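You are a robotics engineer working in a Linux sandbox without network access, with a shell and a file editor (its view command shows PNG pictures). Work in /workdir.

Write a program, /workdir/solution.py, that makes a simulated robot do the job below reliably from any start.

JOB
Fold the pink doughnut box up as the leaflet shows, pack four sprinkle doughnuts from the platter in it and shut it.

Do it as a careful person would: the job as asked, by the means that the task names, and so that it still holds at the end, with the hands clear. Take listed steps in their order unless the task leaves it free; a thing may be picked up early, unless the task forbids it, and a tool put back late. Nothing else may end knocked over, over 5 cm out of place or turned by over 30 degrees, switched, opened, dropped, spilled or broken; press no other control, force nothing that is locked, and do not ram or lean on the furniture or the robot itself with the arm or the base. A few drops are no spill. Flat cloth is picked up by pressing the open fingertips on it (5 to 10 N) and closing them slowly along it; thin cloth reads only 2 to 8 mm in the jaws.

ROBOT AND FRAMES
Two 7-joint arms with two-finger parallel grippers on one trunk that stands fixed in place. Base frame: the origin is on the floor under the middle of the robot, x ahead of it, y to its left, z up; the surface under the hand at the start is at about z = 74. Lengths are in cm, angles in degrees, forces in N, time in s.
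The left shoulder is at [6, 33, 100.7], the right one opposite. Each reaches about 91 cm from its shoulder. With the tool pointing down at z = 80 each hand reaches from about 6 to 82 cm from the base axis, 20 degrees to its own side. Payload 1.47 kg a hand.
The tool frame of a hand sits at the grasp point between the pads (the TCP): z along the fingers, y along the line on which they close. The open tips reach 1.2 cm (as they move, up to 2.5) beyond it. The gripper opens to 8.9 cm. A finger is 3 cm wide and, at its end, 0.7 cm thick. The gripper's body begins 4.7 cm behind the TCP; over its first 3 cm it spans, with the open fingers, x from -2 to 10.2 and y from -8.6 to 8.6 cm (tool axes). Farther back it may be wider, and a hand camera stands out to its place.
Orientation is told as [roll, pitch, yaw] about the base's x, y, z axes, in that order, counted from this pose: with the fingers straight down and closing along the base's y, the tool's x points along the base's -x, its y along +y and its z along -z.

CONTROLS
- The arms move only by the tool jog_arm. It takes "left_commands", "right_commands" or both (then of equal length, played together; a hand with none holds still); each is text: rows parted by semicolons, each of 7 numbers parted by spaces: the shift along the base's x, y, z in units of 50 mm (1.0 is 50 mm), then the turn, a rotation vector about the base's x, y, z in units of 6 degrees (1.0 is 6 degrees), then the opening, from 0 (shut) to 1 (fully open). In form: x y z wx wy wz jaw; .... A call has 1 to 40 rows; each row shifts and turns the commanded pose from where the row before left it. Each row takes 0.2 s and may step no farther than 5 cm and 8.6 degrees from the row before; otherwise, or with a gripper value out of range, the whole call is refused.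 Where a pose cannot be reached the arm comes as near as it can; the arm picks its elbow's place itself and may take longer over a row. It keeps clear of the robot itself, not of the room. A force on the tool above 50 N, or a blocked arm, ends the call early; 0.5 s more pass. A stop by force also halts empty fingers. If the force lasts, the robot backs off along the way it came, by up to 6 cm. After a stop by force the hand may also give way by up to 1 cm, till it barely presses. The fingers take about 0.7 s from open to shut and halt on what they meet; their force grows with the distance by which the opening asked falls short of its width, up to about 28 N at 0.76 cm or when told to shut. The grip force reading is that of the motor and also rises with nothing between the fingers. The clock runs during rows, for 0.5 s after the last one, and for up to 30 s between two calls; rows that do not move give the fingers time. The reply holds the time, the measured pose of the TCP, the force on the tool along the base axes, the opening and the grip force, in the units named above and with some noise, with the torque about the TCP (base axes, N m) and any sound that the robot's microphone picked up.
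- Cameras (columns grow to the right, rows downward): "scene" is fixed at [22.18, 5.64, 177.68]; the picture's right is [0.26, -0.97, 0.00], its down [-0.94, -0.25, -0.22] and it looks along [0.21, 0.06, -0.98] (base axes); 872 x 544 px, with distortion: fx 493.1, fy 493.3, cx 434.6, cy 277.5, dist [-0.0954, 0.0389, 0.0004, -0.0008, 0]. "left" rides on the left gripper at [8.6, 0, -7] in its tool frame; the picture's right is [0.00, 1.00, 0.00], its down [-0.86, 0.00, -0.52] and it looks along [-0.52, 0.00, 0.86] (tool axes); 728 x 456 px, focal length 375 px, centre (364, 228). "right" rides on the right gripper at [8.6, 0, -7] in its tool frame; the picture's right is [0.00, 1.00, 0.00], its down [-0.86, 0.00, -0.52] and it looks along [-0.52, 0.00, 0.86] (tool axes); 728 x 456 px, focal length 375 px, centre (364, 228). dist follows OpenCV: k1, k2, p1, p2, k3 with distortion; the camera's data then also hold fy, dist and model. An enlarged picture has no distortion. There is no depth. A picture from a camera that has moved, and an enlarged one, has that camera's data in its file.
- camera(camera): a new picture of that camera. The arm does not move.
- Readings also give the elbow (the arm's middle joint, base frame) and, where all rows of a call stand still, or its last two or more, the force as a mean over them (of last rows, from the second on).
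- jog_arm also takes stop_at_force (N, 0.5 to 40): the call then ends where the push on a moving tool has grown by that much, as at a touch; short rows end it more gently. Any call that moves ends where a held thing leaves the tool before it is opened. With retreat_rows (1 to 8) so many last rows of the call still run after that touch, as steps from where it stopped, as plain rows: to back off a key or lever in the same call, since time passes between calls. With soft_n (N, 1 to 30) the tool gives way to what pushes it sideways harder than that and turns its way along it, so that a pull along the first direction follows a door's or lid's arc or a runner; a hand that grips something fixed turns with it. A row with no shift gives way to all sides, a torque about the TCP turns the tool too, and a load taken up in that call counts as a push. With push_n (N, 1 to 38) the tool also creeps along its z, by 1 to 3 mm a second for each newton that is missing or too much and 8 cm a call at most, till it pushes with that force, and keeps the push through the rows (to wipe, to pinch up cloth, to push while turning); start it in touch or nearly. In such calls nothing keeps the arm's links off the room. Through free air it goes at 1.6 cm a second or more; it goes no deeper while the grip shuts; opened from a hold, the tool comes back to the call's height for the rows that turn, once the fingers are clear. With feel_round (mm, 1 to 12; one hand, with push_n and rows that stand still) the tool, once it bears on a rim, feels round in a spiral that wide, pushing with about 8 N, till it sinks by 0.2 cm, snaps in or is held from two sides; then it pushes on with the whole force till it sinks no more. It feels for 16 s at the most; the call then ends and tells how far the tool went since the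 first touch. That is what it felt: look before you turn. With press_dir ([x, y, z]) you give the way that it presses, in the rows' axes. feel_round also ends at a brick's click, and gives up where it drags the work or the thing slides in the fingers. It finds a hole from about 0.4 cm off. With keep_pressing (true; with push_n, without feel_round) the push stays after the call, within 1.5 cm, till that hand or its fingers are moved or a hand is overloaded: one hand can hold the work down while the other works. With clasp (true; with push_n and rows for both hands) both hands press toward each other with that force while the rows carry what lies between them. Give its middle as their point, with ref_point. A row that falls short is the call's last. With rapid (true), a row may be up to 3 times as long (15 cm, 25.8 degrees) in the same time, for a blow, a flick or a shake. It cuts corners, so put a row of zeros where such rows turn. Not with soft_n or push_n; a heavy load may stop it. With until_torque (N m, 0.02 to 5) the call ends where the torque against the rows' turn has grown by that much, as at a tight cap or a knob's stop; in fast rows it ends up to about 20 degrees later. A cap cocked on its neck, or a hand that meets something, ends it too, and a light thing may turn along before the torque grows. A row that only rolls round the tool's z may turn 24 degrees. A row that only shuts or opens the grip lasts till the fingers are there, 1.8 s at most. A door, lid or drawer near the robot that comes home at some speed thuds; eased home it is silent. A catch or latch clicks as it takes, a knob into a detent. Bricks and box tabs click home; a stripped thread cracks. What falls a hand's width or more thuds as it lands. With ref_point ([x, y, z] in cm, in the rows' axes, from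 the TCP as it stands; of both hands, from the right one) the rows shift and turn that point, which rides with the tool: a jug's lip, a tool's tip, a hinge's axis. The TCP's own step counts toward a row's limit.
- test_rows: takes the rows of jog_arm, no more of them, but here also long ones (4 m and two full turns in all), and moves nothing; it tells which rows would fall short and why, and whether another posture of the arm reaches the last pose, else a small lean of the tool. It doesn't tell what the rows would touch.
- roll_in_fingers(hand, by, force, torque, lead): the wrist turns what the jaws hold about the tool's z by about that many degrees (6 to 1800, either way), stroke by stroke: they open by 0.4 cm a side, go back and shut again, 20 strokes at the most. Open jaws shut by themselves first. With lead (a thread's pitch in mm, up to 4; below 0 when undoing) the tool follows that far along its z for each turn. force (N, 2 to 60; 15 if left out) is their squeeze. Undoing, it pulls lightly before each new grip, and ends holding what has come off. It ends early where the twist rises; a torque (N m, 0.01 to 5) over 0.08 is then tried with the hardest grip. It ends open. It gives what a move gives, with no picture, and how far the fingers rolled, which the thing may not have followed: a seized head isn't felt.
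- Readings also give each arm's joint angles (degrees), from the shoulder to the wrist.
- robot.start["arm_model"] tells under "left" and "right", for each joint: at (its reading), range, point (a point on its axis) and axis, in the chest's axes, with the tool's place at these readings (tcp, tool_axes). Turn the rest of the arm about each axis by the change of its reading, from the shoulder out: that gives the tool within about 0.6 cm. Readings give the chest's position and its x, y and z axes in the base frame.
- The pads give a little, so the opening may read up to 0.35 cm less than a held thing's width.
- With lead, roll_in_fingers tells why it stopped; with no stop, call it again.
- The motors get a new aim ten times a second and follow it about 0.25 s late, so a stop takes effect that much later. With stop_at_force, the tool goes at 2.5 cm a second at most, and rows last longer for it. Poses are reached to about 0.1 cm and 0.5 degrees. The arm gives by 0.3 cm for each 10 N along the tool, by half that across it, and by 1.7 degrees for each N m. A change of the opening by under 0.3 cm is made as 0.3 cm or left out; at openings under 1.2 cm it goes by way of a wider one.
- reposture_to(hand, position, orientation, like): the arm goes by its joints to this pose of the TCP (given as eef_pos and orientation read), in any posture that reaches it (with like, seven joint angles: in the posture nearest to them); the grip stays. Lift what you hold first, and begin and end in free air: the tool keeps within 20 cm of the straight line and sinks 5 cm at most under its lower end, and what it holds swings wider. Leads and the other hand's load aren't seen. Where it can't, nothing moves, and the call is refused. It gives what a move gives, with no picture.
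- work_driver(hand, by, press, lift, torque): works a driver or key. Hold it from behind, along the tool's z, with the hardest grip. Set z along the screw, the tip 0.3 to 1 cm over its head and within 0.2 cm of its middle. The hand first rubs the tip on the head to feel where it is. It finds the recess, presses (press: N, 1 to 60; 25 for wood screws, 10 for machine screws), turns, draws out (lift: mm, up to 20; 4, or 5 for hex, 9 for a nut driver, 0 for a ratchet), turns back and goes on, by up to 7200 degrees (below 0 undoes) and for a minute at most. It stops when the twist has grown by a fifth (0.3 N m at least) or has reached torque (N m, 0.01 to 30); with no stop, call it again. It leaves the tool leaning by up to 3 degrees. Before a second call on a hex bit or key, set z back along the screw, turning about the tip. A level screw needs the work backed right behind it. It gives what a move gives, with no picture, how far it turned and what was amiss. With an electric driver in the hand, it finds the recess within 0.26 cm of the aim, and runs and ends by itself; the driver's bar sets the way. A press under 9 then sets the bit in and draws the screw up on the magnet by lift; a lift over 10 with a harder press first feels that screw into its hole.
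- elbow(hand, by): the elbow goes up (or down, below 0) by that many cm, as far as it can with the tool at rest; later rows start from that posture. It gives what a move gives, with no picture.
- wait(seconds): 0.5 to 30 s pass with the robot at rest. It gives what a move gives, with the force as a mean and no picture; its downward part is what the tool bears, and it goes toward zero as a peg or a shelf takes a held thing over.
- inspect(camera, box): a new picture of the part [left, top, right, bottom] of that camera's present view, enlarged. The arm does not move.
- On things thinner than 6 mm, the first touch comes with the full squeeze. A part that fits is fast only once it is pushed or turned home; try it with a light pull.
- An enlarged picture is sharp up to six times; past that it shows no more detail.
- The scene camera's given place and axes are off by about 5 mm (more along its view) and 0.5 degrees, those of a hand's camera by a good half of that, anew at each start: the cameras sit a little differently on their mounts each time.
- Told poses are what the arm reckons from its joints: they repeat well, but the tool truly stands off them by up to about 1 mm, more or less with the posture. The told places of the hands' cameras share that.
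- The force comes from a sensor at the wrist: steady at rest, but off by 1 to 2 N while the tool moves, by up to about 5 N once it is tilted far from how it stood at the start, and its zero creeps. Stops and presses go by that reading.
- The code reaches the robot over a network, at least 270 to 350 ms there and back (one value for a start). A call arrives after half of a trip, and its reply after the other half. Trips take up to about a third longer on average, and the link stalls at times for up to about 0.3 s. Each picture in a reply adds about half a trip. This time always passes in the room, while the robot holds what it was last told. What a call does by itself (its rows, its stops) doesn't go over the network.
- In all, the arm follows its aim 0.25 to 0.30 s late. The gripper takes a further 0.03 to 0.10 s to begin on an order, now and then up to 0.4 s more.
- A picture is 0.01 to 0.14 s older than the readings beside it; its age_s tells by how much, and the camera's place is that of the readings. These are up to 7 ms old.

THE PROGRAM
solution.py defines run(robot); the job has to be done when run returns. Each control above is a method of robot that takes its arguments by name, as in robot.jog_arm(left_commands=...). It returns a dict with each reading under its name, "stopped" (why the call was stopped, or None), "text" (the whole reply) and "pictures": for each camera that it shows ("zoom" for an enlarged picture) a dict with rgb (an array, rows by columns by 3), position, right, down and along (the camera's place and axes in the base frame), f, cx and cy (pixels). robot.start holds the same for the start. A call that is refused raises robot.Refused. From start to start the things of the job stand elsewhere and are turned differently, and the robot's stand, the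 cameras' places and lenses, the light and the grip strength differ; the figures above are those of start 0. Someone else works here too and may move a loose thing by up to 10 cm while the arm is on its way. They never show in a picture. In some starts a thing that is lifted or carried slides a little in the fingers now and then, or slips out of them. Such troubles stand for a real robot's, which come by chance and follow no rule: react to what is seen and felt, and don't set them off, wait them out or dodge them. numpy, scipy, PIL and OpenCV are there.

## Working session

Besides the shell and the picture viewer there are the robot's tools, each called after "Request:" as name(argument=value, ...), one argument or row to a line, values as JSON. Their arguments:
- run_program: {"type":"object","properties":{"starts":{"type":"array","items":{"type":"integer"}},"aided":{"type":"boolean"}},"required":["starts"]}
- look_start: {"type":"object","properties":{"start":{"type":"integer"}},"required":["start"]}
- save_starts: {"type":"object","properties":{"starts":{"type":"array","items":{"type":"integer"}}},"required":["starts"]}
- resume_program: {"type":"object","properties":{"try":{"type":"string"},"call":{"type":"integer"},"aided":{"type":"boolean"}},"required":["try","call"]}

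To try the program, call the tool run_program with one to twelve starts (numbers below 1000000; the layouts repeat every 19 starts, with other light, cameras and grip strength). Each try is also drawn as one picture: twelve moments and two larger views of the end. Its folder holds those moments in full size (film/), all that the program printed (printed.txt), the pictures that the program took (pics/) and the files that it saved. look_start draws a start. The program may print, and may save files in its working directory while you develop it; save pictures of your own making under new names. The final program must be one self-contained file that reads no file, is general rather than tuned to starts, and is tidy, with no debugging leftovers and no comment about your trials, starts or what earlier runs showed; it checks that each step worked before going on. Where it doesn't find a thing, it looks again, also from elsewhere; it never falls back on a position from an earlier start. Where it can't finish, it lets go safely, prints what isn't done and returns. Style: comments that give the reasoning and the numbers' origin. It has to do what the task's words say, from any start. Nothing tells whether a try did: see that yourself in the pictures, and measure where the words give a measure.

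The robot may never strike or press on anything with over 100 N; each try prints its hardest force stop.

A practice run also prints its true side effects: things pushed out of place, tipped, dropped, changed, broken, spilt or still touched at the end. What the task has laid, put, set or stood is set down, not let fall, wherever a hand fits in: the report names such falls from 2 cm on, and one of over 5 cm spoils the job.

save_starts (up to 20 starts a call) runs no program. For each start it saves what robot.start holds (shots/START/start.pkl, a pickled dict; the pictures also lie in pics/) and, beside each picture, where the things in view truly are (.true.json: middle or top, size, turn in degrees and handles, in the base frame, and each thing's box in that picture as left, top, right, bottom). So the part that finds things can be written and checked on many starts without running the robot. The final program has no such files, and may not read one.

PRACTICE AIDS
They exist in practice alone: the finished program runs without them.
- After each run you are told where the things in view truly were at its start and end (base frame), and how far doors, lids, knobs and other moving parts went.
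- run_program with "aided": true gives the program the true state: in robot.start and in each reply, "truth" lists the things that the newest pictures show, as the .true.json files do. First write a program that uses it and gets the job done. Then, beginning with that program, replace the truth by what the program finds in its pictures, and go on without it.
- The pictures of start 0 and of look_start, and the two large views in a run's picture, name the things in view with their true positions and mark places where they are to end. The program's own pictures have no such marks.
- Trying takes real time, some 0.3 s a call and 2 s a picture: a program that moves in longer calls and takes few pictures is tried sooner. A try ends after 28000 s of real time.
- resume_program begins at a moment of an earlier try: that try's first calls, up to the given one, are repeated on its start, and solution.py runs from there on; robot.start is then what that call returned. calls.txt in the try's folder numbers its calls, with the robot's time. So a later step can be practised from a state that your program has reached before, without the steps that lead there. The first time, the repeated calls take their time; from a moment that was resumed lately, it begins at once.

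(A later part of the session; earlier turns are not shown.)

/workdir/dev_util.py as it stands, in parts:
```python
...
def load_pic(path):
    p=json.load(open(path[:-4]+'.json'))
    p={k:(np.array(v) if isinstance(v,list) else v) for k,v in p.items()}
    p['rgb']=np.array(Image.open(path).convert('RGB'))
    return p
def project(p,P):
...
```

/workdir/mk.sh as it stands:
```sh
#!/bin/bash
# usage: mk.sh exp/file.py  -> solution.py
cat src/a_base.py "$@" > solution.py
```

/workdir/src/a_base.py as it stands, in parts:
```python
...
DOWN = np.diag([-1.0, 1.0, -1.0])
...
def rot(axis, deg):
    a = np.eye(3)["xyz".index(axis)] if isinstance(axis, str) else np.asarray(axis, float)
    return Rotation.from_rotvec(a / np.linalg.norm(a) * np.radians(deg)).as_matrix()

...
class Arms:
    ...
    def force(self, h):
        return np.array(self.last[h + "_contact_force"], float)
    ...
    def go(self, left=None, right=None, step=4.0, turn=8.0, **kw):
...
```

View /workdir/v/t.png

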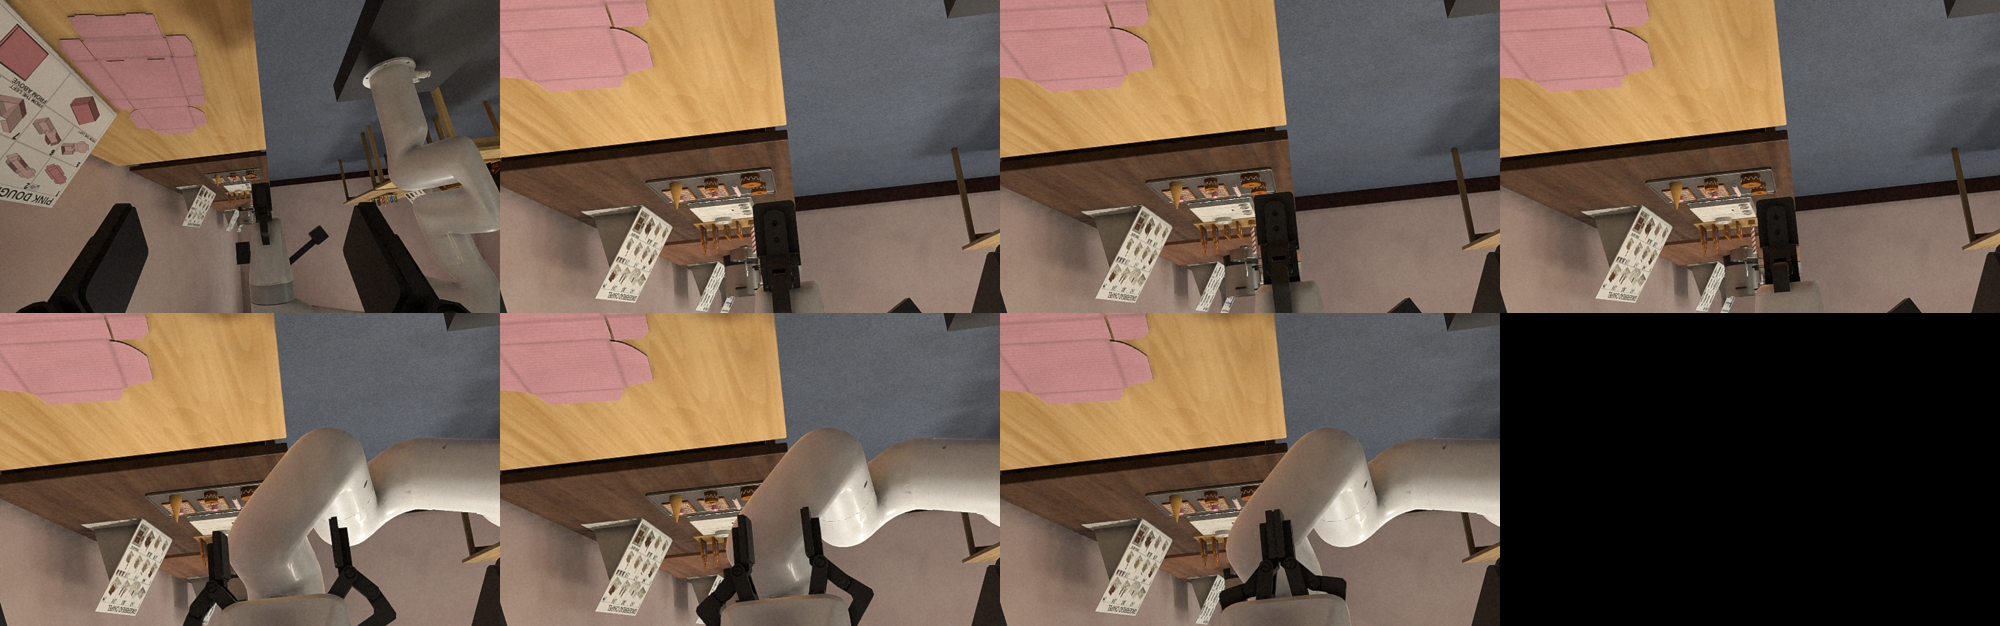

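```bash
cd /workdir; python3 -c "
from dev_util import *
import glob
fs=sorted(glob.glob('runs/005_start4/pics/*zoom.png'))
ims=[];res=36
for f,yy in zip([fs[2],fs[3],fs[5]],[19,18.5,18.5]):
    p=load_pic(f)
    Z,X=np.meshgrid(np.arange(9,-4,-1/res),np.arange(-8,8,1/res),indexing='ij')
    uv=project(p,np.stack([42+X,0*X+yy,105+Z],-1)).astype(np.float32)
    im=cv2.remap(p['rgb'],uv[...,0],uv[...,1],cv2.INTER_CUBIC)
    im=(255*(im/255.)**0.55).astype(np.uint8)
    for z in range(-3,9): cv2.putText(im,str(z),(0,int((9-z)*res)+4),0,0.45,(255,255,0),1); cv2.line(im,(20,int((9-z)*res)),(30,int((9-z)*res)),(255,255,0),1)
    for x in range(-7,8): cv2.line(im,(int((x+8)*res),455),(int((x+8)*res),468),(255,255,0),1)
    ims.append(im)
Image.fromarray(np.hstack(ims)).save('v/t.png')
"
```

```text
(no output)
```

View /workdir/v/t.png

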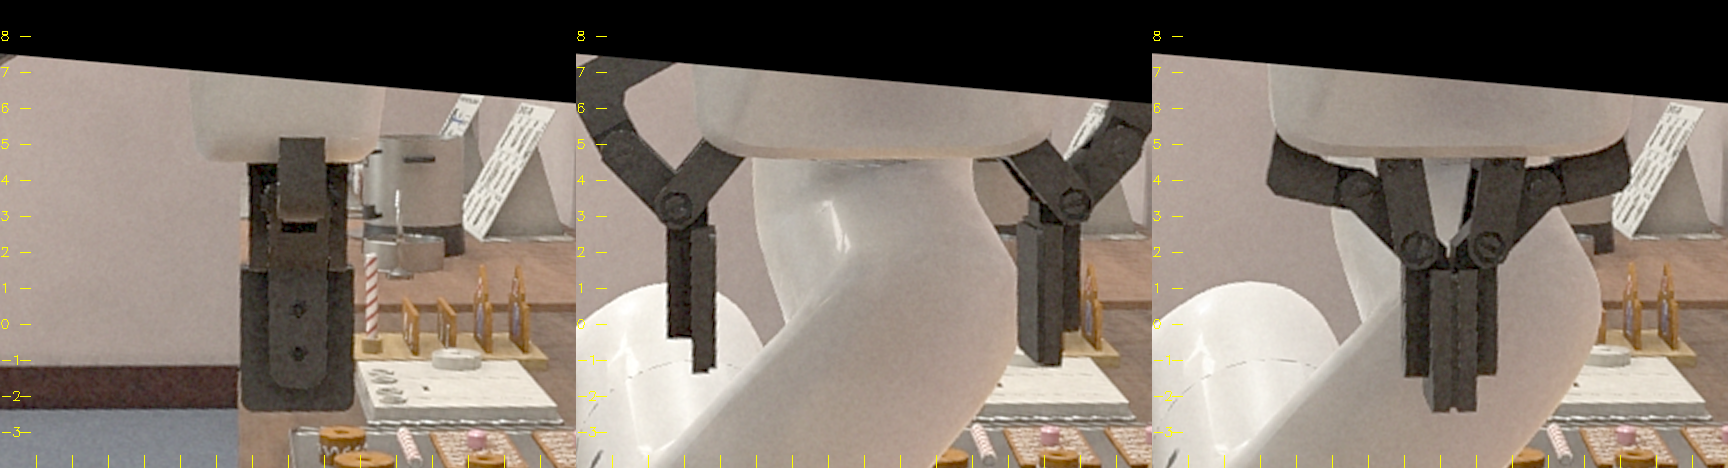

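```bash
cd /workdir; cat > exp/common.py <<'E'
def tip_len(w): return 2.44-5.427+np.sqrt(5.5**2-(w/2-0.893)**2)
SHORT={'left side':'LS','right side':'RS','left front ear':'LFE','right front ear':'RFE','left back ear':'LBE','right back ear':'RBE','front wall':'FW','wall top':'WT','inner wall':'IW','back wall':'BW','lid':'LID','left lid wing':'LW','right lid wing':'RW'}
class Dev:
    def __init__(s,robot):
        s.robot=robot; s.A=Arms(robot); s.T={}; s.upd(robot.start); s.frame()
    def upd(s,r):
        s.now={}
        for t in r.get('truth',[]):
            n=t['name'].replace('pink doughnut box ',''); s.T[n]=t; s.now[n]=t
    def frame(s):
        b=s.T['pink doughnut box']; s.c=np.array([b['centre'][0],b['centre'][1],74.0]); s.B=rot('z',b['yaw'])
    def W(s,p): return s.c+s.B@np.asarray(p,float)
    def pose(s,p,R,off=(0,0,2.44)):
        Rw=s.B@R
        return (s.W(p)-Rw@np.asarray(off,float),Rw)
    def show(s,tag,h=None,r=None):
        r=r or s.A.last; s.upd(r)
        out=tag
        if h: out+=' %s tcp%s F%s w%.2f'%(h[0],((r[h+'_eef_pos']-s.c)@s.B).round(2),(s.A.force(h)@s.B).round(1),r[h+'_gripper_width'])
        b=s.now.get('pink doughnut box')
        if b: out+=' box%s y%.0f t%.0f'%(((b['centre']-s.c)@s.B).round(1),b['yaw'],b['tilt'])
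        out+=' '+' '.join('%s%.0f'%(SHORT.get(n,n),t['now']) for n,t in s.now.items() if 'now' in t and abs(t['now'])>=0.5)
        extra=[l for l in r['text'].split('\n') if not any(l.startswith(k) for k in ('clock','left_','right_','chest','left joints allow','right joints allow'))]
        print(out,' | '.join(extra)[:200])
    def joints(s):
        print(s.A.last['left_joint angles'],s.A.last['right_joint angles'])
E
cat > exp/e3.py <<'E'
def run(robot):
    D=Dev(robot); A=D.A
    RL=rot('x',-20)@DOWN
    RR=rot('y',-5)@rot('z',-90)@rot('y',0)@DOWN
    RR=rot('x',15)@RR
    RR=rot('y',-5)@rot('z',-90)@DOWN
    # tool y = +u ; outer finger is the -y one
    off=(0,-4.44,1.2)
    A.go(left=[D.pose([0,17,8],RL)+(0,)],right=[D.pose([-13.5,-4,20],RR,off)]); D.show('a','right'); D.joints()
    A.go(left=[D.pose([0,11,2],RL)],right=[D.pose([-13.5,-4,2],RR,off)]); D.show('a','right'); D.joints()
    A.go(left=[D.pose([0,11,0],RL)],step=0.3,stop_at_force=3); D.show('hold','left')
    A.go(left=[(A.aim['left'][0]-[0,0,0.3],)]); D.show('hold','left')
    A.go(right=[D.pose([-13.5,-4,-0.5],RR,off)],step=0.3,stop_at_force=2); D.show('table','right')
    z0=(A.aim['right'][0]+A.aim['right'][1]@off)[2]-74; print('z0',z0)
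    z=z0+0.03
    A.go(right=[D.pose([-13.5,-4,z],RR,off)]); D.show('lift','right')
    A.go(right=[D.pose([-12.3,-4,z],RR,off)],step=0.1,stop_at_force=2); D.show('edge','right')
    u0=((A.aim['right'][0]+A.aim['right'][1]@off-D.c)@D.B)[0]; print('u0',u0)
    L=-7.65-u0-0.15
    def arc(a,L=L): return D.pose([-7.65-L*np.cos(np.radians(a)),-4,z+L*np.sin(np.radians(a))],RR,off)
    A.go(right=[arc(0)]); D.show('press','right')
    for a in (3,6,10,15,20,30,40,50,60):
        A.go(right=[arc(a,L-a/60*0.3)],step=0.3); D.show('arc%d'%a,'right')
    robot.camera(camera='left')
    for a in (75,90):
        A.go(right=[arc(a,4.3)],step=0.3); D.show('arc%d'%a,'right')
    A.go(right=[arc(60,4.3),arc(45,4.3)],step=0.3); D.show('back','right')
    A.last=robot.wait(seconds=5); D.show('wait','right')
    for b in (100,110,120,130):
        A.go(right=[arc(60,4.3),arc(75,4.3),arc(90,4.3),arc(b,4.5)],step=0.5); D.show('arc%d'%b,'right')
        A.go(right=[arc(90,4.3),arc(75,4.3),arc(60,4.3),arc(45,4.3)],step=0.5); D.show('back','right')
    A.last=robot.wait(seconds=20); D.show('wait','right')
    robot.camera(camera='left')
E
./mk.sh exp/common.py exp/e3.py
```

```text
(no output)
```

Request:
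run_program(
  starts=[3],
  aided=true,
)

```text
start 3: the program ran to its end; ended at 91 s after 32 calls; force stops 0; side effects: doughnut box back is still touched; picture: runs/006_start3/film.png
truly, at the start (base frame, cm): pink doughnut box middle [44.5, 15.9, 74.1], turned 9.0 degrees; sprinkle doughnut middle [40.2, -16.9, 75.7], turned -81.0 degrees; pink doughnut box inside top [44.5, 16.1, 74.3], turned 9.0 degrees; sprinkle doughnut middle [50.7, -20.0, 75.7], turned -11.0 degrees; sprinkle doughnut middle [43.9, -23.6, 75.7], turned 59.0 degrees; sprinkle doughnut middle [47.1, -13.1, 75.7], turned -151.0 degrees; pink doughnut box front wall middle [46.2, 5.3, 74.1], turned to -0.0 degrees (shut 90.0, open 0.0); pink doughnut box wall top middle [46.7, 2.5, 74.1], turned to -0.0 degrees (shut 90.0, open 0.0); pink doughnut box left side middle [34.5, 14.3, 74.1], turned to -0.0 degrees (shut 90.0, open 0.0); pink doughnut box right side middle [54.6, 17.5, 74.1], turned to -0.0 degrees (shut 90.0, open 0.0); pink doughnut box left front ear middle [36.1, 3.7, 74.1], turned to -0.0 degrees (shut 90.0, open 0.0); pink doughnut box right front ear middle [56.3, 6.9, 74.1], turned to -0.0 degrees (shut 90.0, open 0.0); pink doughnut box inner wall middle [47.1, -0.3, 74.1], turned to 0.0 degrees (shut 90.0, open 0.0); platter middle [45.5, -18.4, 74.9], turned -151.0 degrees; pink doughnut box back wall middle [42.9, 26.5, 74.1], turned to -0.0 degrees (shut 90.0, open 0.0); pink doughnut box left back ear middle [32.8, 24.9, 74.1], turned to 0.0 degrees (shut 90.0, open 0.0)
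truly, at the end (base frame, cm): pink doughnut box middle [44.6, 15.9, 74.1], turned 9.0 degrees; sprinkle doughnut middle [40.2, -16.9, 75.7], turned -81.0 degrees; pink doughnut box inside top [44.5, 16.1, 74.3], turned 9.0 degrees; sprinkle doughnut middle [50.7, -20.0, 75.7], turned -11.0 degrees; sprinkle doughnut middle [43.9, -23.6, 75.7], turned 59.0 degrees; sprinkle doughnut middle [47.1, -13.1, 75.7], turned -151.0 degrees; pink doughnut box back wall middle [42.9, 26.5, 74.1], turned to -0.0 degrees (shut 90.0, open 0.0); pink doughnut box left side middle [34.5, 14.4, 74.2], turned to 0.0 degrees (shut 90.0, open 0.0); pink doughnut box left front ear middle [36.2, 3.7, 74.2], turned to -0.0 degrees (shut 90.0, open 0.0); pink doughnut box lid middle [41.3, 36.6, 74.1], turned to 0.0 degrees (shut 90.0, open 0.0); pink doughnut box front wall middle [46.2, 5.3, 74.1], turned to -0.0 degrees (shut 90.0, open 0.0); pink doughnut box left back ear middle [32.8, 24.9, 74.2], turned to -0.0 degrees (shut 90.0, open 0.0); pink doughnut box right back ear middle [53.0, 28.1, 74.1], turned to -0.0 degrees (shut 90.0, open 0.0); pink doughnut box wall top middle [46.7, 2.5, 74.1], turned to 0.0 degrees (shut 90.0, open 0.0); pink doughnut box left lid wing middle [32.2, 35.5, 74.2], turned to 0.0 degrees (shut 90.0, open 0.0); pink doughnut box right lid wing middle [50.3, 38.4, 74.2], turned to 0.0 degrees (shut 90.0, open 0.0)
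truly, parts that move: pink doughnut box front wall turns from 90 (shut) to 0 (open) degrees: -0 at the start, -0 to -0 on the way, -0 at the end; pink doughnut box wall top turns from 90 (shut) to 0 (open) degrees: -0 at the start, -0 to -0 on the way, 0 at the end; pink doughnut box left side turns from 90 (shut) to 0 (open) degrees: -0 at the start, -0 to -0 on the way, 0 at the end; pink doughnut box right side turns from 90 (shut) to 0 (open) degrees: -0 at the start, -0 to -0 on the way, -0 at the end; pink doughnut box left front ear turns from 90 (shut) to 0 (open) degrees: -0 at the start, -0 to -0 on the way, -0 at the end; pink doughnut box right front ear turns from 90 (shut) to 0 (open) degrees: -0 at the start, -0 to -0 on the way, -0 at the end; pink doughnut box inner wall turns from 90 (shut) to 0 (open) degrees: 0 at the start, 0 to 0 on the way, 0 at the end; pink doughnut box back wall turns from 90 (shut) to 0 (open) degrees: -0 at the start, -0 to -0 on the way, -0 at the end
9.24 -4.03  1.67] F[-0.2 -0.5  1. ] w8.88 box[ 0.1 -0.   0.1] y9 t0  stopped in row 9 (right hand): the force on the tool changed by as much as was asked; the commanded pose now lies on the row's line, as far along as the tool got
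z0 0.08006246503650516
lift r tcp[-9.1  -4.09  1.66] F[ 0.2 -0.3  0.4] w8.88 box[ 0.1 -0.   0.1] y9 t0  
edge r tcp[-8.63 -3.98  1.66] F[ 0.1 -0.3  0. ] w8.88 box[ 0.1 -0.   0.2] y9 t0  stopped in row 7 (right hand): the force on the tool changed by as much as was asked; the commanded pose now lies on the row's line, as far along as the tool got
u0 -12.944459310267028
press r tcp[-8.48 -4.05  1.67] F[-0.  -0.2  0. ] w8.88 box[ 0.1 -0.   0.2] y9 t0  
arc3 r tcp[-8.51 -4.02  2.  ] F[-0.1  0.   0. ] w8.88 box[ 0.1 -0.   0.2] y9 t0  
arc6 r tcp[-8.42 -3.99  2.19] F[-0.  -0.3 -0.1] w8.88 box[ 0.1 -0.   0.2] y9 t0  
arc10 r tcp[-8.43 -3.99  2.65] F[0.  0.2 0.1] w8.88 box[ 0.1 -0.   0.2] y9 t0  
arc15 r tcp[-8.29 -4.05  3.  ] F[-0.1  0.2  0.1] w8.88 box[ 0.1 -0.   0.2] y9 t0  
arc20 r tcp[-8.05 -4.05  3.46] F[-0.  -0.3 -0.1] w8.88 box[ 0.1 -0.   0.1] y9 t0  
arc30 r tcp[-7.66 -4.01  4.21] F[ 0.4 -0.2  0.1] w8.88 box[ 0.1 -0.   0.1] y9 t0  
arc40 r tcp[-7.1  -4.03  4.91] F[-0.  -0.3  0.3] w8.88 box[ 0.1 -0.   0.1] y9 t0  
arc50 r tcp[-6.47 -4.08  5.5 ] F[-0.1 -0.1 -0.3] w8.88 box[ 0.1 -0.   0.1] y9 t0  
arc60 r tcp[-5.78 -3.97  5.93] F[-0.  -0.3  0.5] w8.88 box[ 0.1 -0.   0.1] y9 t0  
arc75 r tcp[-4.5  -4.03  5.83] F[ 0.2 -0.3 -0.3] w8.88 box[ 0.1 -0.   0.1] y9 t0  
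arc90 r tcp[-3.39 -4.02  5.99] F[ 0.  -0.4  0.1] w8.88 box[ 0.1 -0.   0.1] y9 t0  
back r tcp[-6.46 -3.97  4.85] F[ 0.1 -0.   0.4] w8.88 box[ 0.1 -0.   0.1] y9 t0  
wait r tcp[-6.45 -3.97  4.84] F[0.1 0.1 0.3] w8.88 box[ 0.1 -0.   0.1] y9 t0  
arc100 r tcp[-2.62 -4.01  6.16] F[ 0.1 -0.2  0. ] w8.88 box[ 0.1 -0.   0.1] y9 t0  
back r tcp[-6.41 -4.02  4.8 ] F[ 0.2 -0.1  0.1] w8.88 box[ 0.1 -0.   0.1] y9 t0  
arc110 r tcp[-1.85 -3.95  5.96] F[-0.1 -0.2  0.1] w8.88 box[ 0.1 -0.   0.1] y9 t0  
back r tcp[-6.46 -4.    4.75] F[ 0.6 -0.1  0.2] w8.88 box[ 0.1 -0.   0.1] y9 t0  
arc120 r tcp[-1.16 -3.94  5.68] F[ 0.1 -0.1  0.2] w8.88 box[ 0.1 -0.   0.1] y9 t0  
back r tcp[-6.43 -4.06  4.75] F[ 0.1 -0.3  0.3] w8.88 box[ 0.1 -0.   0.1] y9 t0  
arc130 r tcp[-0.52 -4.05  5.19] F[ 0.5 -0.2  0.1] w8.88 box[ 0.1 -0.   0.1] y9 t0  
back r tcp[-6.47 -3.98  4.8 ] F[ 0.2 -0.4  0.1] w8.88 box[ 0.1 -0.   0.1] y9 t0  
wait r tcp[-6.44 -3.98  4.81] F[ 0.3 -0.   0.2] w8.88 box[ 0.1 -0.   0.1] y9 t0
```

```bash
cd /workdir; python3 - <<'E'
s=open('exp/e3.py').read()
i=s.index("    A.go(right=[D.pose([-12.3"); j=s.index("    def arc")
s=s[:i]+"""    for u0 in np.arange(-13.0,-11.5,0.15):
        A.go(right=[D.pose([u0,-4,z],RR,off)]); D.show('edge%.2f'%u0,'right')
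        if (A.force('right')@D.B)[0]<-3: break
    L=-7.65-u0
"""+s[j:]
s=s.replace("    A.go(right=[arc(0)]); D.show('press','right')\n","")
open('exp/e3.py','w').write(s)
E
./mk.sh exp/common.py exp/e3.py; head -8 runs/006_start3/printed.txt
```

```text
a r tcp[-9.16 -4.   21.64] F[ 0.2 -0.1  0.2] w8.88 box[0.  0.  0.1] y9 t0  
[60.1, -26.1, -72.5, 150.9, -8.2, 38.4, -175.1] [86.1, 10.8, -31.3, 108.2, 2.1, 59.1, -44.4]
a r tcp[-9.21 -4.06  3.61] F[-0.1  0.2  0.4] w8.88 box[0.  0.  0.1] y9 t0  
[92.8, -28.9, -100.0, 152.1, -21.8, 23.9, -159.5] [82.8, 28.5, -27.0, 118.1, 15.4, 33.8, -52.4]
hold l tcp[ 0.04 11.77  2.73] F[-0.4  0.4  1.9] w0.00 box[ 0.1 -0.   0.1] y9 t0  stopped in row 7 (left hand): the force on the tool changed by as much as was asked; the commanded pose now lies on the row's line, as far along as the tool got
hold l tcp[ 0.04 11.76  2.64] F[-2.1  0.5  8.5] w0.00 box[ 0.1 -0.   0.1] y9 t0  
table r tcp[-9.24 -4.03  1.67] F[-0.2 -0.5  1. ] w8.88 box[ 0.1 -0.   0.1] y9 t0  stopped in row 9 (right hand): the force on the tool changed by as much as was asked; the commanded pose now lies on the row's line, as far along as the tool got
z0 0.08006246503650516
```

Request:
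run_program(
  starts=[3],
  aided=true,
)

```text
start 3: the program ran to its end; ended at 98 s after 40 calls; force stops 0; side effects: doughnut box back is still touched; picture: runs/007_start3/film.png
truly, at the start (base frame, cm): pink doughnut box middle [44.5, 15.9, 74.1], turned 9.0 degrees; sprinkle doughnut middle [40.2, -16.9, 75.7], turned -81.0 degrees; pink doughnut box inside top [44.5, 16.1, 74.3], turned 9.0 degrees; sprinkle doughnut middle [50.7, -20.0, 75.7], turned -11.0 degrees; sprinkle doughnut middle [43.9, -23.6, 75.7], turned 59.0 degrees; sprinkle doughnut middle [47.1, -13.1, 75.7], turned -151.0 degrees; pink doughnut box front wall middle [46.2, 5.3, 74.1], turned to -0.0 degrees (shut 90.0, open 0.0); pink doughnut box wall top middle [46.7, 2.5, 74.1], turned to -0.0 degrees (shut 90.0, open 0.0); pink doughnut box left side middle [34.5, 14.3, 74.1], turned to -0.0 degrees (shut 90.0, open 0.0); pink doughnut box right side middle [54.6, 17.5, 74.1], turned to -0.0 degrees (shut 90.0, open 0.0); pink doughnut box left front ear middle [36.1, 3.7, 74.1], turned to -0.0 degrees (shut 90.0, open 0.0); pink doughnut box right front ear middle [56.3, 6.9, 74.1], turned to -0.0 degrees (shut 90.0, open 0.0); pink doughnut box inner wall middle [47.1, -0.3, 74.1], turned to 0.0 degrees (shut 90.0, open 0.0); platter middle [45.5, -18.4, 74.9], turned -151.0 degrees; pink doughnut box back wall middle [42.9, 26.5, 74.1], turned to -0.0 degrees (shut 90.0, open 0.0); pink doughnut box left back ear middle [32.8, 24.9, 74.1], turned to 0.0 degrees (shut 90.0, open 0.0)
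truly, at the end (base frame, cm): pink doughnut box middle [45.4, 16.2, 74.1], turned 12.0 degrees; sprinkle doughnut middle [40.2, -16.9, 75.7], turned -81.0 degrees; pink doughnut box inside top [45.3, 16.4, 74.3], turned 12.0 degrees; sprinkle doughnut middle [50.7, -20.0, 75.7], turned -11.0 degrees; sprinkle doughnut middle [43.9, -23.6, 75.7], turned 59.0 degrees; sprinkle doughnut middle [47.1, -13.1, 75.7], turned -151.0 degrees; pink doughnut box back wall middle [43.1, 26.7, 74.1], turned to -0.0 degrees (shut 90.0, open 0.0); pink doughnut box left side middle [35.4, 14.1, 74.2], turned to 0.0 degrees (shut 90.0, open 0.0); pink doughnut box left front ear middle [37.6, 3.6, 74.2], turned to 0.0 degrees (shut 90.0, open 0.0); pink doughnut box lid middle [41.0, 36.7, 74.1], turned to 0.0 degrees (shut 90.0, open 0.0); pink doughnut box left back ear middle [33.2, 24.5, 74.2], turned to 0.0 degrees (shut 90.0, open 0.0); pink doughnut box right back ear middle [53.1, 28.7, 74.2], turned to 0.0 degrees (shut 90.0, open 0.0); pink doughnut box front wall middle [47.6, 5.7, 74.1], turned to -0.0 degrees (shut 90.0, open 0.0); pink doughnut box wall top middle [48.2, 2.9, 74.1], turned to -0.0 degrees (shut 90.0, open 0.0); pink doughnut box left lid wing middle [32.0, 35.1, 74.2], turned to 0.0 degrees (shut 90.0, open 0.0); pink doughnut box right lid wing middle [50.0, 38.9, 74.2], turned to 0.0 degrees (shut 90.0, open 0.0)
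truly, parts that move: pink doughnut box front wall turns from 90 (shut) to 0 (open) degrees: -0 at the start, -0 to -0 on the way, -0 at the end; pink doughnut box wall top turns from 90 (shut) to 0 (open) degrees: -0 at the start, -0 to -0 on the way, -0 at the end; pink doughnut box left side turns from 90 (shut) to 0 (open) degrees: -0 at the start, -0 to 0.4 on the way, 0 at the end; pink doughnut box right side turns from 90 (shut) to 0 (open) degrees: -0 at the start, -0 to -0 on the way, -0 at the end; pink doughnut box left front ear turns from 90 (shut) to 0 (open) degrees: -0 at the start, -0 to -0 on the way, 0 at the end; pink doughnut box right front ear turns from 90 (shut) to 0 (open) degrees: -0 at the start, -0 to -0 on the way, -0 at the end; pink doughnut box inner wall turns from 90 (shut) to 0 (open) degrees: 0 at the start, 0 to 0 on the way, 0 at the end; pink doughnut box back wall turns from 90 (shut) to 0 (open) degrees: -0 at the start, -0 to -0 on the way, -0 at the end
0.1  0.1] w8.88 box[ 0.1 -0.   0.1] y9 t0  
edge-12.70 r tcp[-8.35 -4.06  1.68] F[ 0.1 -0.   0. ] w8.88 box[ 0.1 -0.   0.1] y9 t0  
edge-12.55 r tcp[-8.29 -4.    1.68] F[-0.8 -0.4  0.4] w8.88 box[ 0.1 -0.   0.1] y9 t0  
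edge-12.40 r tcp[-8.14 -4.06  1.66] F[-1.1 -0.7  0.1] w8.88 box[0.2 0.1 0.1] y9 t0  
edge-12.25 r tcp[-7.93 -4.06  1.67] F[-1.5 -1.3  0.1] w8.88 box[0.4 0.  0.1] y10 t0  
edge-12.10 r tcp[-7.9  -4.03  1.66] F[-1.8 -1.1  0.1] w8.88 box[0.4 0.  0.2] y10 t0  
edge-11.95 r tcp[-7.64 -4.06  1.68] F[-1.4 -1.2  0. ] w8.88 box[0.6 0.1 0.1] y11 t0  
edge-11.80 r tcp[-7.54 -4.11  1.67] F[-1.1 -0.7  0.1] w8.88 box[0.7 0.1 0.1] y11 t0  
edge-11.65 r tcp[-7.37 -4.07  1.66] F[-1.3 -1.2  0.6] w8.88 box[0.8 0.2 0.1] y12 t0  
arc3 r tcp[-7.25 -4.01  1.91] F[-0.1  0.   0.2] w8.88 box[0.9 0.2 0.1] y12 t0  
arc6 r tcp[-7.31 -4.07  2.08] F[ 0.1 -0.3  0.1] w8.88 box[0.9 0.2 0.1] y12 t0  
arc10 r tcp[-7.26 -4.08  2.35] F[-0.  -0.2  0.2] w8.88 box[0.9 0.2 0.1] y12 t0  
arc15 r tcp[-7.13 -4.05  2.68] F[ 0.1 -0.4  0.3] w8.88 box[0.9 0.2 0.1] y12 t0  
arc20 r tcp[-6.99 -4.11  3.02] F[ 0.2 -0.1  0. ] w8.88 box[0.9 0.2 0.1] y12 t0  
arc30 r tcp[-6.63 -4.05  3.64] F[0.1 0.2 0.1] w8.88 box[0.9 0.2 0.1] y12 t0  
arc40 r tcp[-6.25 -4.1   4.09] F[ 0.3 -0.2  0.3] w8.88 box[0.9 0.2 0.1] y12 t0  
arc50 r tcp[-5.77 -4.07  4.55] F[-0.3 -0.4  0.1] w8.88 box[0.9 0.2 0.1] y12 t0  
arc60 r tcp[-5.22 -4.05  4.81] F[-0.  -0.3  0.2] w8.88 box[0.9 0.2 0.1] y12 t0  
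arc75 r tcp[-4.44 -4.08  5.84] F[ 0.2 -0.3  0.2] w8.88 box[0.9 0.2 0.1] y12 t0  
arc90 r tcp[-3.41 -4.08  5.97] F[-0.1 -0.1  0.1] w8.88 box[0.9 0.2 0.1] y12 t0  
back r tcp[-6.4  -4.04  4.7 ] F[ 0.4 -0.3  0.1] w8.88 box[0.9 0.2 0.1] y12 t0  
wait r tcp[-6.37 -4.04  4.71] F[ 0.4 -0.2 -0.1] w8.88 box[0.9 0.2 0.1] y12 t0  
arc100 r tcp[-2.63 -4.02  6.15] F[-0.1 -0.2  0.2] w8.88 box[0.9 0.2 0.1] y12 t0  
back r tcp[-6.44 -3.98  4.71] F[ 0.3 -0.1  0. ] w8.88 box[0.9 0.2 0.1] y12 t0  
arc110 r tcp[-1.88 -3.97  5.93] F[0.2 0.3 0.5] w8.88 box[0.9 0.2 0.1] y12 t0  
back r tcp[-6.43 -4.03  4.77] F[-0.1  0.2  0.1] w8.88 box[0.9 0.2 0.1] y12 t0  
arc120 r tcp[-1.2  -4.02  5.6 ] F[0.3 0.1 0.3] w8.88 box[0.9 0.2 0.1] y12 t0  
back r tcp[-6.43 -4.05  4.76] F[0.2 0.1 0.1] w8.88 box[0.9 0.2 0.1] y12 t0  
arc130 r tcp[-0.45 -4.07  5.17] F[ 0.2 -0.   0.1] w8.88 box[0.9 0.2 0.1] y12 t0  
back r tcp[-6.48 -4.03  4.73] F[-0.2 -0.1  0.3] w8.88 box[0.9 0.2 0.1] y12 t0  
wait r tcp[-6.45 -4.04  4.74] F[-0.1 -0.3  0.1] w8.88 box[0.9 0.2 0.1] y12 t0
```

```bash
cd /workdir; cat > exp/e3.py <<'E'
def run(robot):
    D=Dev(robot); A=D.A
    RL=rot('x',-25)@rot('z',90)@DOWN; offL=(1.4,0,1.2)
    RL=rot('x',-25)@rot('z',90)@DOWN; offL=(-1.4,0,1.2)
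    RR=rot('y',-5)@rot('z',-90)@DOWN
    off=(0,-4.44,1.2)
    A.go(left=[D.pose([0,20,20],rot('z',90)@DOWN,offL),D.pose([0,17,8],RL,offL)]); 
    A.go(right=[D.pose([-13.5,-5,20],RR,off)]); 
    A.go(left=[D.pose([0,12.5,1.5],RL,offL)],right=[D.pose([-13.5,-5,1.5],RR,off)]); D.joints()
    A.go(left=[D.pose([0,12.5,0],RL,offL)],step=0.3,stop_at_force=3); D.show('hold','left')
    A.go(left=[(A.aim['left'][0]-[0,0,0.6],)]); D.show('hold','left')
    A.go(right=[D.pose([-13.5,-5,-0.5],RR,off)],step=0.3,stop_at_force=2); D.show('table','right')
    z0=(A.aim['right'][0]+A.aim['right'][1]@off)[2]-74; print('z0',z0)
    z=z0+0.03
    A.go(right=[D.pose([-13.5,-5,z],RR,off)]); 
    for u0 in np.arange(-12.7,-11.9,0.1):
        A.go(right=[D.pose([u0,-5,z],RR,off)]); D.show('edge%.2f'%u0,'right')
        if (A.force('right')@D.B)[0]<-5: break
    L=-7.65-u0
    def arc(a,L=L): return D.pose([-7.65-L*np.cos(np.radians(a)),-5,z+L*np.sin(np.radians(a))],RR,off)
    for a in (3,6,10,15,20,30,40,50,60):
        A.go(right=[arc(a,L-a/60*0.3)],step=0.3); D.show('arc%d'%a,'right')
    if D.T['left side']['now']<20: return
    robot.camera(camera='left')
    for a in (75,90):
        A.go(right=[arc(a,4.3)],step=0.3); D.show('arc%d'%a,'right')
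    A.go(right=[arc(60,4.3),arc(45,4.3)],step=0.3); D.show('back','right')
    A.last=robot.wait(seconds=5); D.show('wait','right')
    for b in (100,110,120,130):
        A.go(right=[arc(60,4.3),arc(75,4.3),arc(90,4.3),arc(b,4.5)],step=0.5); D.show('arc%d'%b,'right')
        A.go(right=[arc(90,4.3),arc(75,4.3),arc(60,4.3),arc(45,4.3)],step=0.5); D.show('back','right')
    A.last=robot.wait(seconds=20); D.show('wait','right')
    robot.camera(camera='left')
E
./mk.sh exp/common.py exp/e3.py
```

```text
(no output)
```

Request:
run_program(
  starts=[3],
  aided=true,
)

```text
start 3: the program ran to its end; ended at 37 s after 24 calls; force stops 0; side effects: doughnut box back is still touched; picture: runs/008_start3/film.png
truly, at the start (base frame, cm): pink doughnut box middle [44.5, 15.9, 74.1], turned 9.0 degrees; sprinkle doughnut middle [40.2, -16.9, 75.7], turned -81.0 degrees; pink doughnut box inside top [44.5, 16.1, 74.3], turned 9.0 degrees; sprinkle doughnut middle [50.7, -20.0, 75.7], turned -11.0 degrees; sprinkle doughnut middle [43.9, -23.6, 75.7], turned 59.0 degrees; sprinkle doughnut middle [47.1, -13.1, 75.7], turned -151.0 degrees; pink doughnut box front wall middle [46.2, 5.3, 74.1], turned to -0.0 degrees (shut 90.0, open 0.0); pink doughnut box wall top middle [46.7, 2.5, 74.1], turned to -0.0 degrees (shut 90.0, open 0.0); pink doughnut box left side middle [34.5, 14.3, 74.1], turned to -0.0 degrees (shut 90.0, open 0.0); pink doughnut box right side middle [54.6, 17.5, 74.1], turned to -0.0 degrees (shut 90.0, open 0.0); pink doughnut box left front ear middle [36.1, 3.7, 74.1], turned to -0.0 degrees (shut 90.0, open 0.0); pink doughnut box right front ear middle [56.3, 6.9, 74.1], turned to -0.0 degrees (shut 90.0, open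 0.0); pink doughnut box inner wall middle [47.1, -0.3, 74.1], turned to 0.0 degrees (shut 90.0, open 0.0); platter middle [45.5, -18.4, 74.9], turned -151.0 degrees; pink doughnut box back wall middle [42.9, 26.5, 74.1], turned to -0.0 degrees (shut 90.0, open 0.0); pink doughnut box left back ear middle [32.8, 24.9, 74.1], turned to 0.0 degrees (shut 90.0, open 0.0)
truly, at the end (base frame, cm): pink doughnut box middle [45.1, 16.1, 74.2], turned 11.0 degrees; sprinkle doughnut middle [40.2, -16.9, 75.7], turned -81.0 degrees; pink doughnut box inside top [45.1, 16.2, 74.3], turned 11.0 degrees; sprinkle doughnut middle [50.7, -20.0, 75.7], turned -11.0 degrees; sprinkle doughnut middle [43.9, -23.6, 75.7], turned 59.0 degrees; sprinkle doughnut middle [47.1, -13.1, 75.7], turned -151.0 degrees; pink doughnut box back wall middle [43.1, 26.6, 74.1], turned to -0.0 degrees (shut 90.0, open 0.0); pink doughnut box left side middle [35.1, 14.2, 74.2], turned to 0.1 degrees (shut 90.0, open 0.0); pink doughnut box left front ear middle [37.1, 3.6, 74.2], turned to 0.0 degrees (shut 90.0, open 0.0); pink doughnut box lid middle [41.3, 36.6, 74.1], turned to 0.0 degrees (shut 90.0, open 0.0); pink doughnut box front wall middle [47.1, 5.5, 74.2], turned to 0.0 degrees (shut 90.0, open 0.0); pink doughnut box left back ear middle [33.1, 24.7, 74.2], turned to 0.0 degrees (shut 90.0, open 0.0); pink doughnut box right back ear middle [53.2, 28.4, 74.2], turned to 0.0 degrees (shut 90.0, open 0.0); pink doughnut box wall top middle [47.6, 2.7, 74.2], turned to -0.0 degrees (shut 90.0, open 0.0); pink doughnut box left lid wing middle [32.2, 35.3, 74.2], turned to 0.0 degrees (shut 90.0, open 0.0); pink doughnut box right lid wing middle [50.2, 38.6, 74.2], turned to 0.0 degrees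 (shut 90.0, open 0.0)
truly, parts that move: pink doughnut box front wall turns from 90 (shut) to 0 (open) degrees: -0 at the start, -0 to -0 on the way, 0 at the end; pink doughnut box wall top turns from 90 (shut) to 0 (open) degrees: -0 at the start, -0 to -0 on the way, -0 at the end; pink doughnut box left side turns from 90 (shut) to 0 (open) degrees: -0 at the start, -0 to 0.1 on the way, 0.1 at the end; pink doughnut box right side turns from 90 (shut) to 0 (open) degrees: -0 at the start, -0 to -0 on the way, -0 at the end; pink doughnut box left front ear turns from 90 (shut) to 0 (open) degrees: -0 at the start, -0 to -0 on the way, 0 at the end; pink doughnut box right front ear turns from 90 (shut) to 0 (open) degrees: -0 at the start, -0 to -0 on the way, -0 at the end; pink doughnut box inner wall turns from 90 (shut) to 0 (open) degrees: 0 at the start, 0 to 0 on the way, 0 at the end; pink doughnut box back wall turns from 90 (shut) to 0 (open) degrees: -0 at the start, -0 to -0 on the way, -0 at the end
[31.2, 7.2, -30.7, 148.5, 56.5, 34.7, -130.1] [82.3, 28.1, -27.0, 119.9, 16.2, 32.5, -53.8]
hold l tcp[ 0.05 11.83  2.06] F[-0.4  0.7  1.9] w8.88 box[ 0.1 -0.   0.2] y9 t0  stopped in row 5 (left hand): the force on the tool changed by as much as was asked; the commanded pose now lies on the row's line, as far along as the tool got
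hold l tcp[ 0.1  11.78  1.99] F[-4.5  1.9 17.9] w8.92 box[ 0.1 -0.   0.1] y9 t0  
table r tcp[-9.3  -5.07  1.63] F[ 0.5 -0.1  0.1] w8.88 box[ 0.1 -0.   0.2] y9 t0  stopped in row 7 (right hand): the force on the tool changed by as much as was asked; the commanded pose now lies on the row's line, as far along as the tool got
z0 0.05513450584099644
edge-12.70 r tcp[-8.4  -5.03  1.63] F[-0.1 -0.4  0.3] w8.88 box[ 0.1 -0.   0.2] y9 t0  
edge-12.60 r tcp[-8.29 -5.03  1.65] F[-0.5  0.2  0.5] w8.88 box[ 0.1 -0.   0.2] y9 t0  
edge-12.50 r tcp[-8.19 -5.05  1.65] F[-0.4 -0.1  0.3] w8.88 box[ 0.2 -0.   0.2] y9 t0  
edge-12.40 r tcp[-8.14 -5.04  1.64] F[-1.5 -0.9  0.4] w8.88 box[0.2 0.1 0.2] y9 t0  
edge-12.30 r tcp[-7.94 -4.94  1.66] F[-1.1 -1.   0. ] w8.88 box[0.4 0.  0.2] y10 t0  
edge-12.20 r tcp[-7.89 -5.02  1.71] F[-0.5 -0.   0. ] w8.88 box[0.4 0.  0.2] y10 t0  
edge-12.10 r tcp[-7.84 -5.01  1.69] F[-2.  -1.2  0.3] w8.88 box[0.5 0.  0.2] y10 t0  
edge-12.00 r tcp[-7.62 -5.03  1.67] F[-1.4 -1.1  0. ] w8.88 box[0.6 0.1 0.2] y11 t0  
arc3 r tcp[-7.62 -5.02  1.94] F[-0.1 -0.1 -0.2] w8.88 box[0.6 0.1 0.2] y11 t0  
arc6 r tcp[-7.54 -5.03  2.09] F[-0.2 -0.1  0. ] w8.88 box[0.6 0.1 0.2] y11 t0  
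arc10 r tcp[-7.54 -4.99  2.4 ] F[ 0.3 -0.2 -0.1] w8.88 box[0.6 0.1 0.2] y11 t0  
arc15 r tcp[-7.44 -4.97  2.74] F[-0.2  0.2  0.1] w8.88 box[0.6 0.1 0.2] y11 t0  
arc20 r tcp[-7.28 -4.99  3.11] F[-0.2 -0.2  0.1] w8.88 box[0.6 0.1 0.2] y11 t0  
arc30 r tcp[-6.94 -4.98  3.82] F[ 0.1 -0.1 -0.1] w8.88 box[0.6 0.1 0.2] y11 t0  
arc40 r tcp[-6.45 -5.02  4.37] F[-0.  -0.2 -0.2] w8.88 box[0.6 0.1 0.2] y11 t0  
arc50 r tcp[-5.89 -4.99  4.82] F[ 0.1 -0.3  0.1] w8.88 box[0.6 0.1 0.2] y11 t0  
arc60 r tcp[-5.32 -4.98  5.15] F[ 0.2 -0.1  0.3] w8.88 box[0.6 0.1 0.2] y11 t0
```

```bash
cd /workdir; cat > exp/e3.py <<'E'
def run(robot):
    D=Dev(robot); A=D.A
    RL=rot('x',-15)@rot('y',15)@rot('z',90)@DOWN; offL=(0,0,2.44)
    RR=rot('y',-5)@rot('z',-90)@DOWN
    off=(0,-4.44,1.2)
    A.go(left=[D.pose([6,10,20],rot('z',90)@DOWN,offL)+(0,),D.pose([6,0,8],RL,offL)]); 
    A.go(right=[D.pose([-13.5,-1,20],RR,off)]); 
    A.go(left=[D.pose([6,0,1.5],RL,offL)],right=[D.pose([-13.5,-1,1.5],RR,off)]); D.joints()
    A.go(left=[D.pose([6,0,0],RL,offL)],step=0.3,stop_at_force=3); D.show('hold','left')
    A.go(left=[(A.aim['left'][0]-[0,0,0.6],)]); D.show('hold','left')
    A.go(right=[D.pose([-13.5,-1,-0.5],RR,off)],step=0.3,stop_at_force=2); D.show('table','right')
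    z0=(A.aim['right'][0]+A.aim['right'][1]@off)[2]-74; print('z0',z0)
    z=z0+0.02
    def arc(a,L): return D.pose([-7.65-L*np.cos(np.radians(a)),-1,z+L*np.sin(np.radians(a))],RR,off)
    for push in (0.15,0.3,0.5):
        D.frame()
        A.go(right=[D.pose([-13.5,-1,2],RR,off),D.pose([-13.5,-1,z],RR,off)]); 
        A.go(right=[arc(0,5.12),arc(0,5.12-push)],step=0.3); D.show('push','right'); D.show('   ','left')
        A.go(right=[arc(3,5.07-push),arc(6,5.02-push),arc(10,5.0-push)],step=0.3); D.show('arc10','right')
        if D.T['left side']['now']>4: break
    else: return
    for a in (20,30,40,50,60):
        A.go(right=[arc(a,5-push)],step=0.3); D.show('arc%d'%a,'right')
    robot.camera(camera='left')
    for a in (75,90):
        A.go(right=[arc(a,4.3)],step=0.3); D.show('arc%d'%a,'right')
    A.go(right=[arc(60,4.3),arc(45,4.3)],step=0.3); D.show('back','right')
    A.last=robot.wait(seconds=5); D.show('wait','right')
    for b in (100,110,120,130):
        A.go(right=[arc(60,4.3),arc(75,4.3),arc(90,4.3),arc(b,4.5)],step=0.5); D.show('arc%d'%b,'right')
        A.go(right=[arc(90,4.3),arc(75,4.3),arc(60,4.3),arc(45,4.3)],step=0.5); D.show('back','right')
    A.last=robot.wait(seconds=20); D.show('wait','right')
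    robot.camera(camera='left')
E
./mk.sh exp/common.py exp/e3.py
```

```text
(no output)
```

Request:
run_program(
  starts=[3],
  aided=true,
)

```text
start 3: the program ran to its end; ended at 29 s after 15 calls; force stops 0; side effects: doughnut box is still touched; doughnut box left side is still touched; picture: runs/009_start3/film.png
truly, at the start (base frame, cm): pink doughnut box middle [44.5, 15.9, 74.1], turned 9.0 degrees; sprinkle doughnut middle [40.2, -16.9, 75.7], turned -81.0 degrees; pink doughnut box inside top [44.5, 16.1, 74.3], turned 9.0 degrees; sprinkle doughnut middle [50.7, -20.0, 75.7], turned -11.0 degrees; sprinkle doughnut middle [43.9, -23.6, 75.7], turned 59.0 degrees; sprinkle doughnut middle [47.1, -13.1, 75.7], turned -151.0 degrees; pink doughnut box front wall middle [46.2, 5.3, 74.1], turned to -0.0 degrees (shut 90.0, open 0.0); pink doughnut box wall top middle [46.7, 2.5, 74.1], turned to -0.0 degrees (shut 90.0, open 0.0); pink doughnut box left side middle [34.5, 14.3, 74.1], turned to -0.0 degrees (shut 90.0, open 0.0); pink doughnut box right side middle [54.6, 17.5, 74.1], turned to -0.0 degrees (shut 90.0, open 0.0); pink doughnut box left front ear middle [36.1, 3.7, 74.1], turned to -0.0 degrees (shut 90.0, open 0.0); pink doughnut box right front ear middle [56.3, 6.9, 74.1], turned to -0.0 degrees (shut 90.0, open 0.0); pink doughnut box inner wall middle [47.1, -0.3, 74.1], turned to 0.0 degrees (shut 90.0, open 0.0); platter middle [45.5, -18.4, 74.9], turned -151.0 degrees; pink doughnut box back wall middle [42.9, 26.5, 74.1], turned to -0.0 degrees (shut 90.0, open 0.0); pink doughnut box left back ear middle [32.8, 24.9, 74.1], turned to 0.0 degrees (shut 90.0, open 0.0)
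truly, at the end (base frame, cm): pink doughnut box middle [45.6, 16.1, 74.4], turned 10.0 degrees; sprinkle doughnut middle [40.2, -16.9, 75.7], turned -81.0 degrees; pink doughnut box inside top [45.6, 16.3, 74.5], turned 10.0 degrees; sprinkle doughnut middle [50.7, -20.0, 75.7], turned -11.0 degrees; sprinkle doughnut middle [43.9, -23.6, 75.7], turned 59.0 degrees; sprinkle doughnut middle [47.1, -13.1, 75.7], turned -151.0 degrees; pink doughnut box left side middle [35.5, 14.4, 74.7], turned to 1.7 degrees (shut 90.0, open 0.0); pink doughnut box right side middle [55.7, 17.8, 74.2], turned to 1.6 degrees (shut 90.0, open 0.0); pink doughnut box left front ear middle [37.3, 3.8, 74.7], turned to -0.1 degrees (shut 90.0, open 0.0); pink doughnut box right back ear middle [53.9, 28.3, 74.2], turned to 0.0 degrees (shut 90.0, open 0.0); pink doughnut box back wall middle [43.8, 26.7, 74.4], turned to 0.5 degrees (shut 90.0, open 0.0); pink doughnut box left back ear middle [33.8, 24.9, 74.7], turned to -0.1 degrees (shut 90.0, open 0.0); pink doughnut box right front ear middle [57.4, 7.2, 74.2], turned to 0.0 degrees (shut 90.0, open 0.0); pink doughnut box front wall middle [47.4, 5.5, 74.4], turned to 0.0 degrees (shut 90.0, open 0.0); pink doughnut box wall top middle [47.9, 2.7, 74.4], turned to -0.0 degrees (shut 90.0, open 0.0); pink doughnut box inner wall middle [48.3, -0.1, 74.4], turned to 0.0 degrees (shut 90.0, open 0.0)
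truly, parts that move: pink doughnut box front wall turns from 90 (shut) to 0 (open) degrees: -0 at the start, -0 to -0 on the way, 0 at the end; pink doughnut box wall top turns from 90 (shut) to 0 (open) degrees: -0 at the start, -0 to -0 on the way, -0 at the end; pink doughnut box left side turns from 90 (shut) to 0 (open) degrees: -0 at the start, -0 to 1.7 on the way, 1.7 at the end; pink doughnut box right side turns from 90 (shut) to 0 (open) degrees: -0 at the start, -0 to 1.9 on the way, 1.6 at the end; pink doughnut box left front ear turns from 90 (shut) to 0 (open) degrees: -0 at the start, -0.1 to -0 on the way, -0.1 at the end; pink doughnut box right front ear turns from 90 (shut) to 0 (open) degrees: -0 at the start, -0 to -0 on the way, 0 at the end; pink doughnut box inner wall turns from 90 (shut) to 0 (open) degrees: 0 at the start, 0 to 0 on the way, 0 at the end; pink doughnut box back wall turns from 90 (shut) to 0 (open) degrees: -0 at the start, -0 to 0.7 on the way, 0.5 at the end
[23.5, 25.2, -12.5, 117.5, 31.4, 51.9, -94.0] [84.4, 33.0, -27.3, 112.2, 18.5, 36.0, -52.5]
hold l tcp[6.71 0.68 3.07] F[0.5 0.4 0.2] w0.00 box[ 0.1 -0.   0.1] y9 t0  stopped in row 5 (left hand): the force on the tool changed by as much as was asked; the commanded pose now lies on the row's line, as far along as the tool got
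hold l tcp[6.72 0.68 2.97] F[-2.2  2.4 10.2] w0.00 box[ 0.1 -0.   0.1] y9 t0  
table r tcp[-9.17 -1.03  1.64] F[-0.1 -0.2  0.9] w8.88 box[ 0.1 -0.   0.1] y9 t0  stopped in row 7 (right hand): the force on the tool changed by as much as was asked; the commanded pose now lies on the row's line, as far along as the tool got
z0 0.07268849316133696
push r tcp[-8.29 -1.02  1.64] F[-2.1 -0.7  0.4] w8.88 box[ 0.1 -0.   0.2] y9 t0  
    l tcp[6.67 0.69 3.03] F[1.  0.5 2. ] w0.00 box[ 0.1 -0.   0.2] y9 t0  
arc10 r tcp[-8.14 -1.06  2.43] F[-2.6 -0.4 -0.6] w8.88 box[ 0.2 -0.   0.4] y9 t2 LS1 RS2 BW1 
push r tcp[-8.25 -0.93  1.65] F[-2.6 -0.6  1.3] w8.88 box[0.1 0.1 0.1] y9 t0 LS1 RS1 
    l tcp[6.49 0.71 3.05] F[1.5 0.9 1.7] w0.00 box[0.1 0.1 0.1] y9 t0 LS1 RS1 
arc10 r tcp[-8.03 -1.01  2.39] F[-2.5 -0.2 -0.6] w8.88 box[0.3 0.1 0.4] y9 t2 LS2 RS2 BW1 
push r tcp[-8.06 -0.93  1.64] F[-2.9  0.2  0.7] w8.88 box[0.3 0.1 0.1] y9 t0 LS1 RS1 
    l tcp[6.19 0.65 3.06] F[1.9 0.6 1.9] w0.00 box[0.3 0.1 0.1] y9 t0 LS1 RS1 
arc10 r tcp[-7.83 -1.01  2.27] F[-2.6 -0.4 -0.7] w8.88 box[0.5 0.  0.4] y10 t2 LS2 RS2 BW0
```

```bash
cd /workdir; python3 - <<'E'
s=open('exp/e3.py').read()
s=s.replace("[6,10,20]","[2,10,20]").replace("[6,0,","[2,2,")
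s=s.replace("A.go(left=[(A.aim['left'][0]-[0,0,0.6],)]);","A.go(left=[(None,)]*6,push_n=20,keep_pressing=True,press_dir=[0,0,-1]);")
s=s.replace("print('z0',z0)","D.show('   ','left')")
s=s.replace("for push in (0.15,0.3,0.5)","for push in (0.2,0.4)").replace("(20,30,40,50,60)","(20,30,45,60)")
open('exp/e3.py','w').write(s)
E
./mk.sh exp/common.py exp/e3.py
```

```text
(no output)
```

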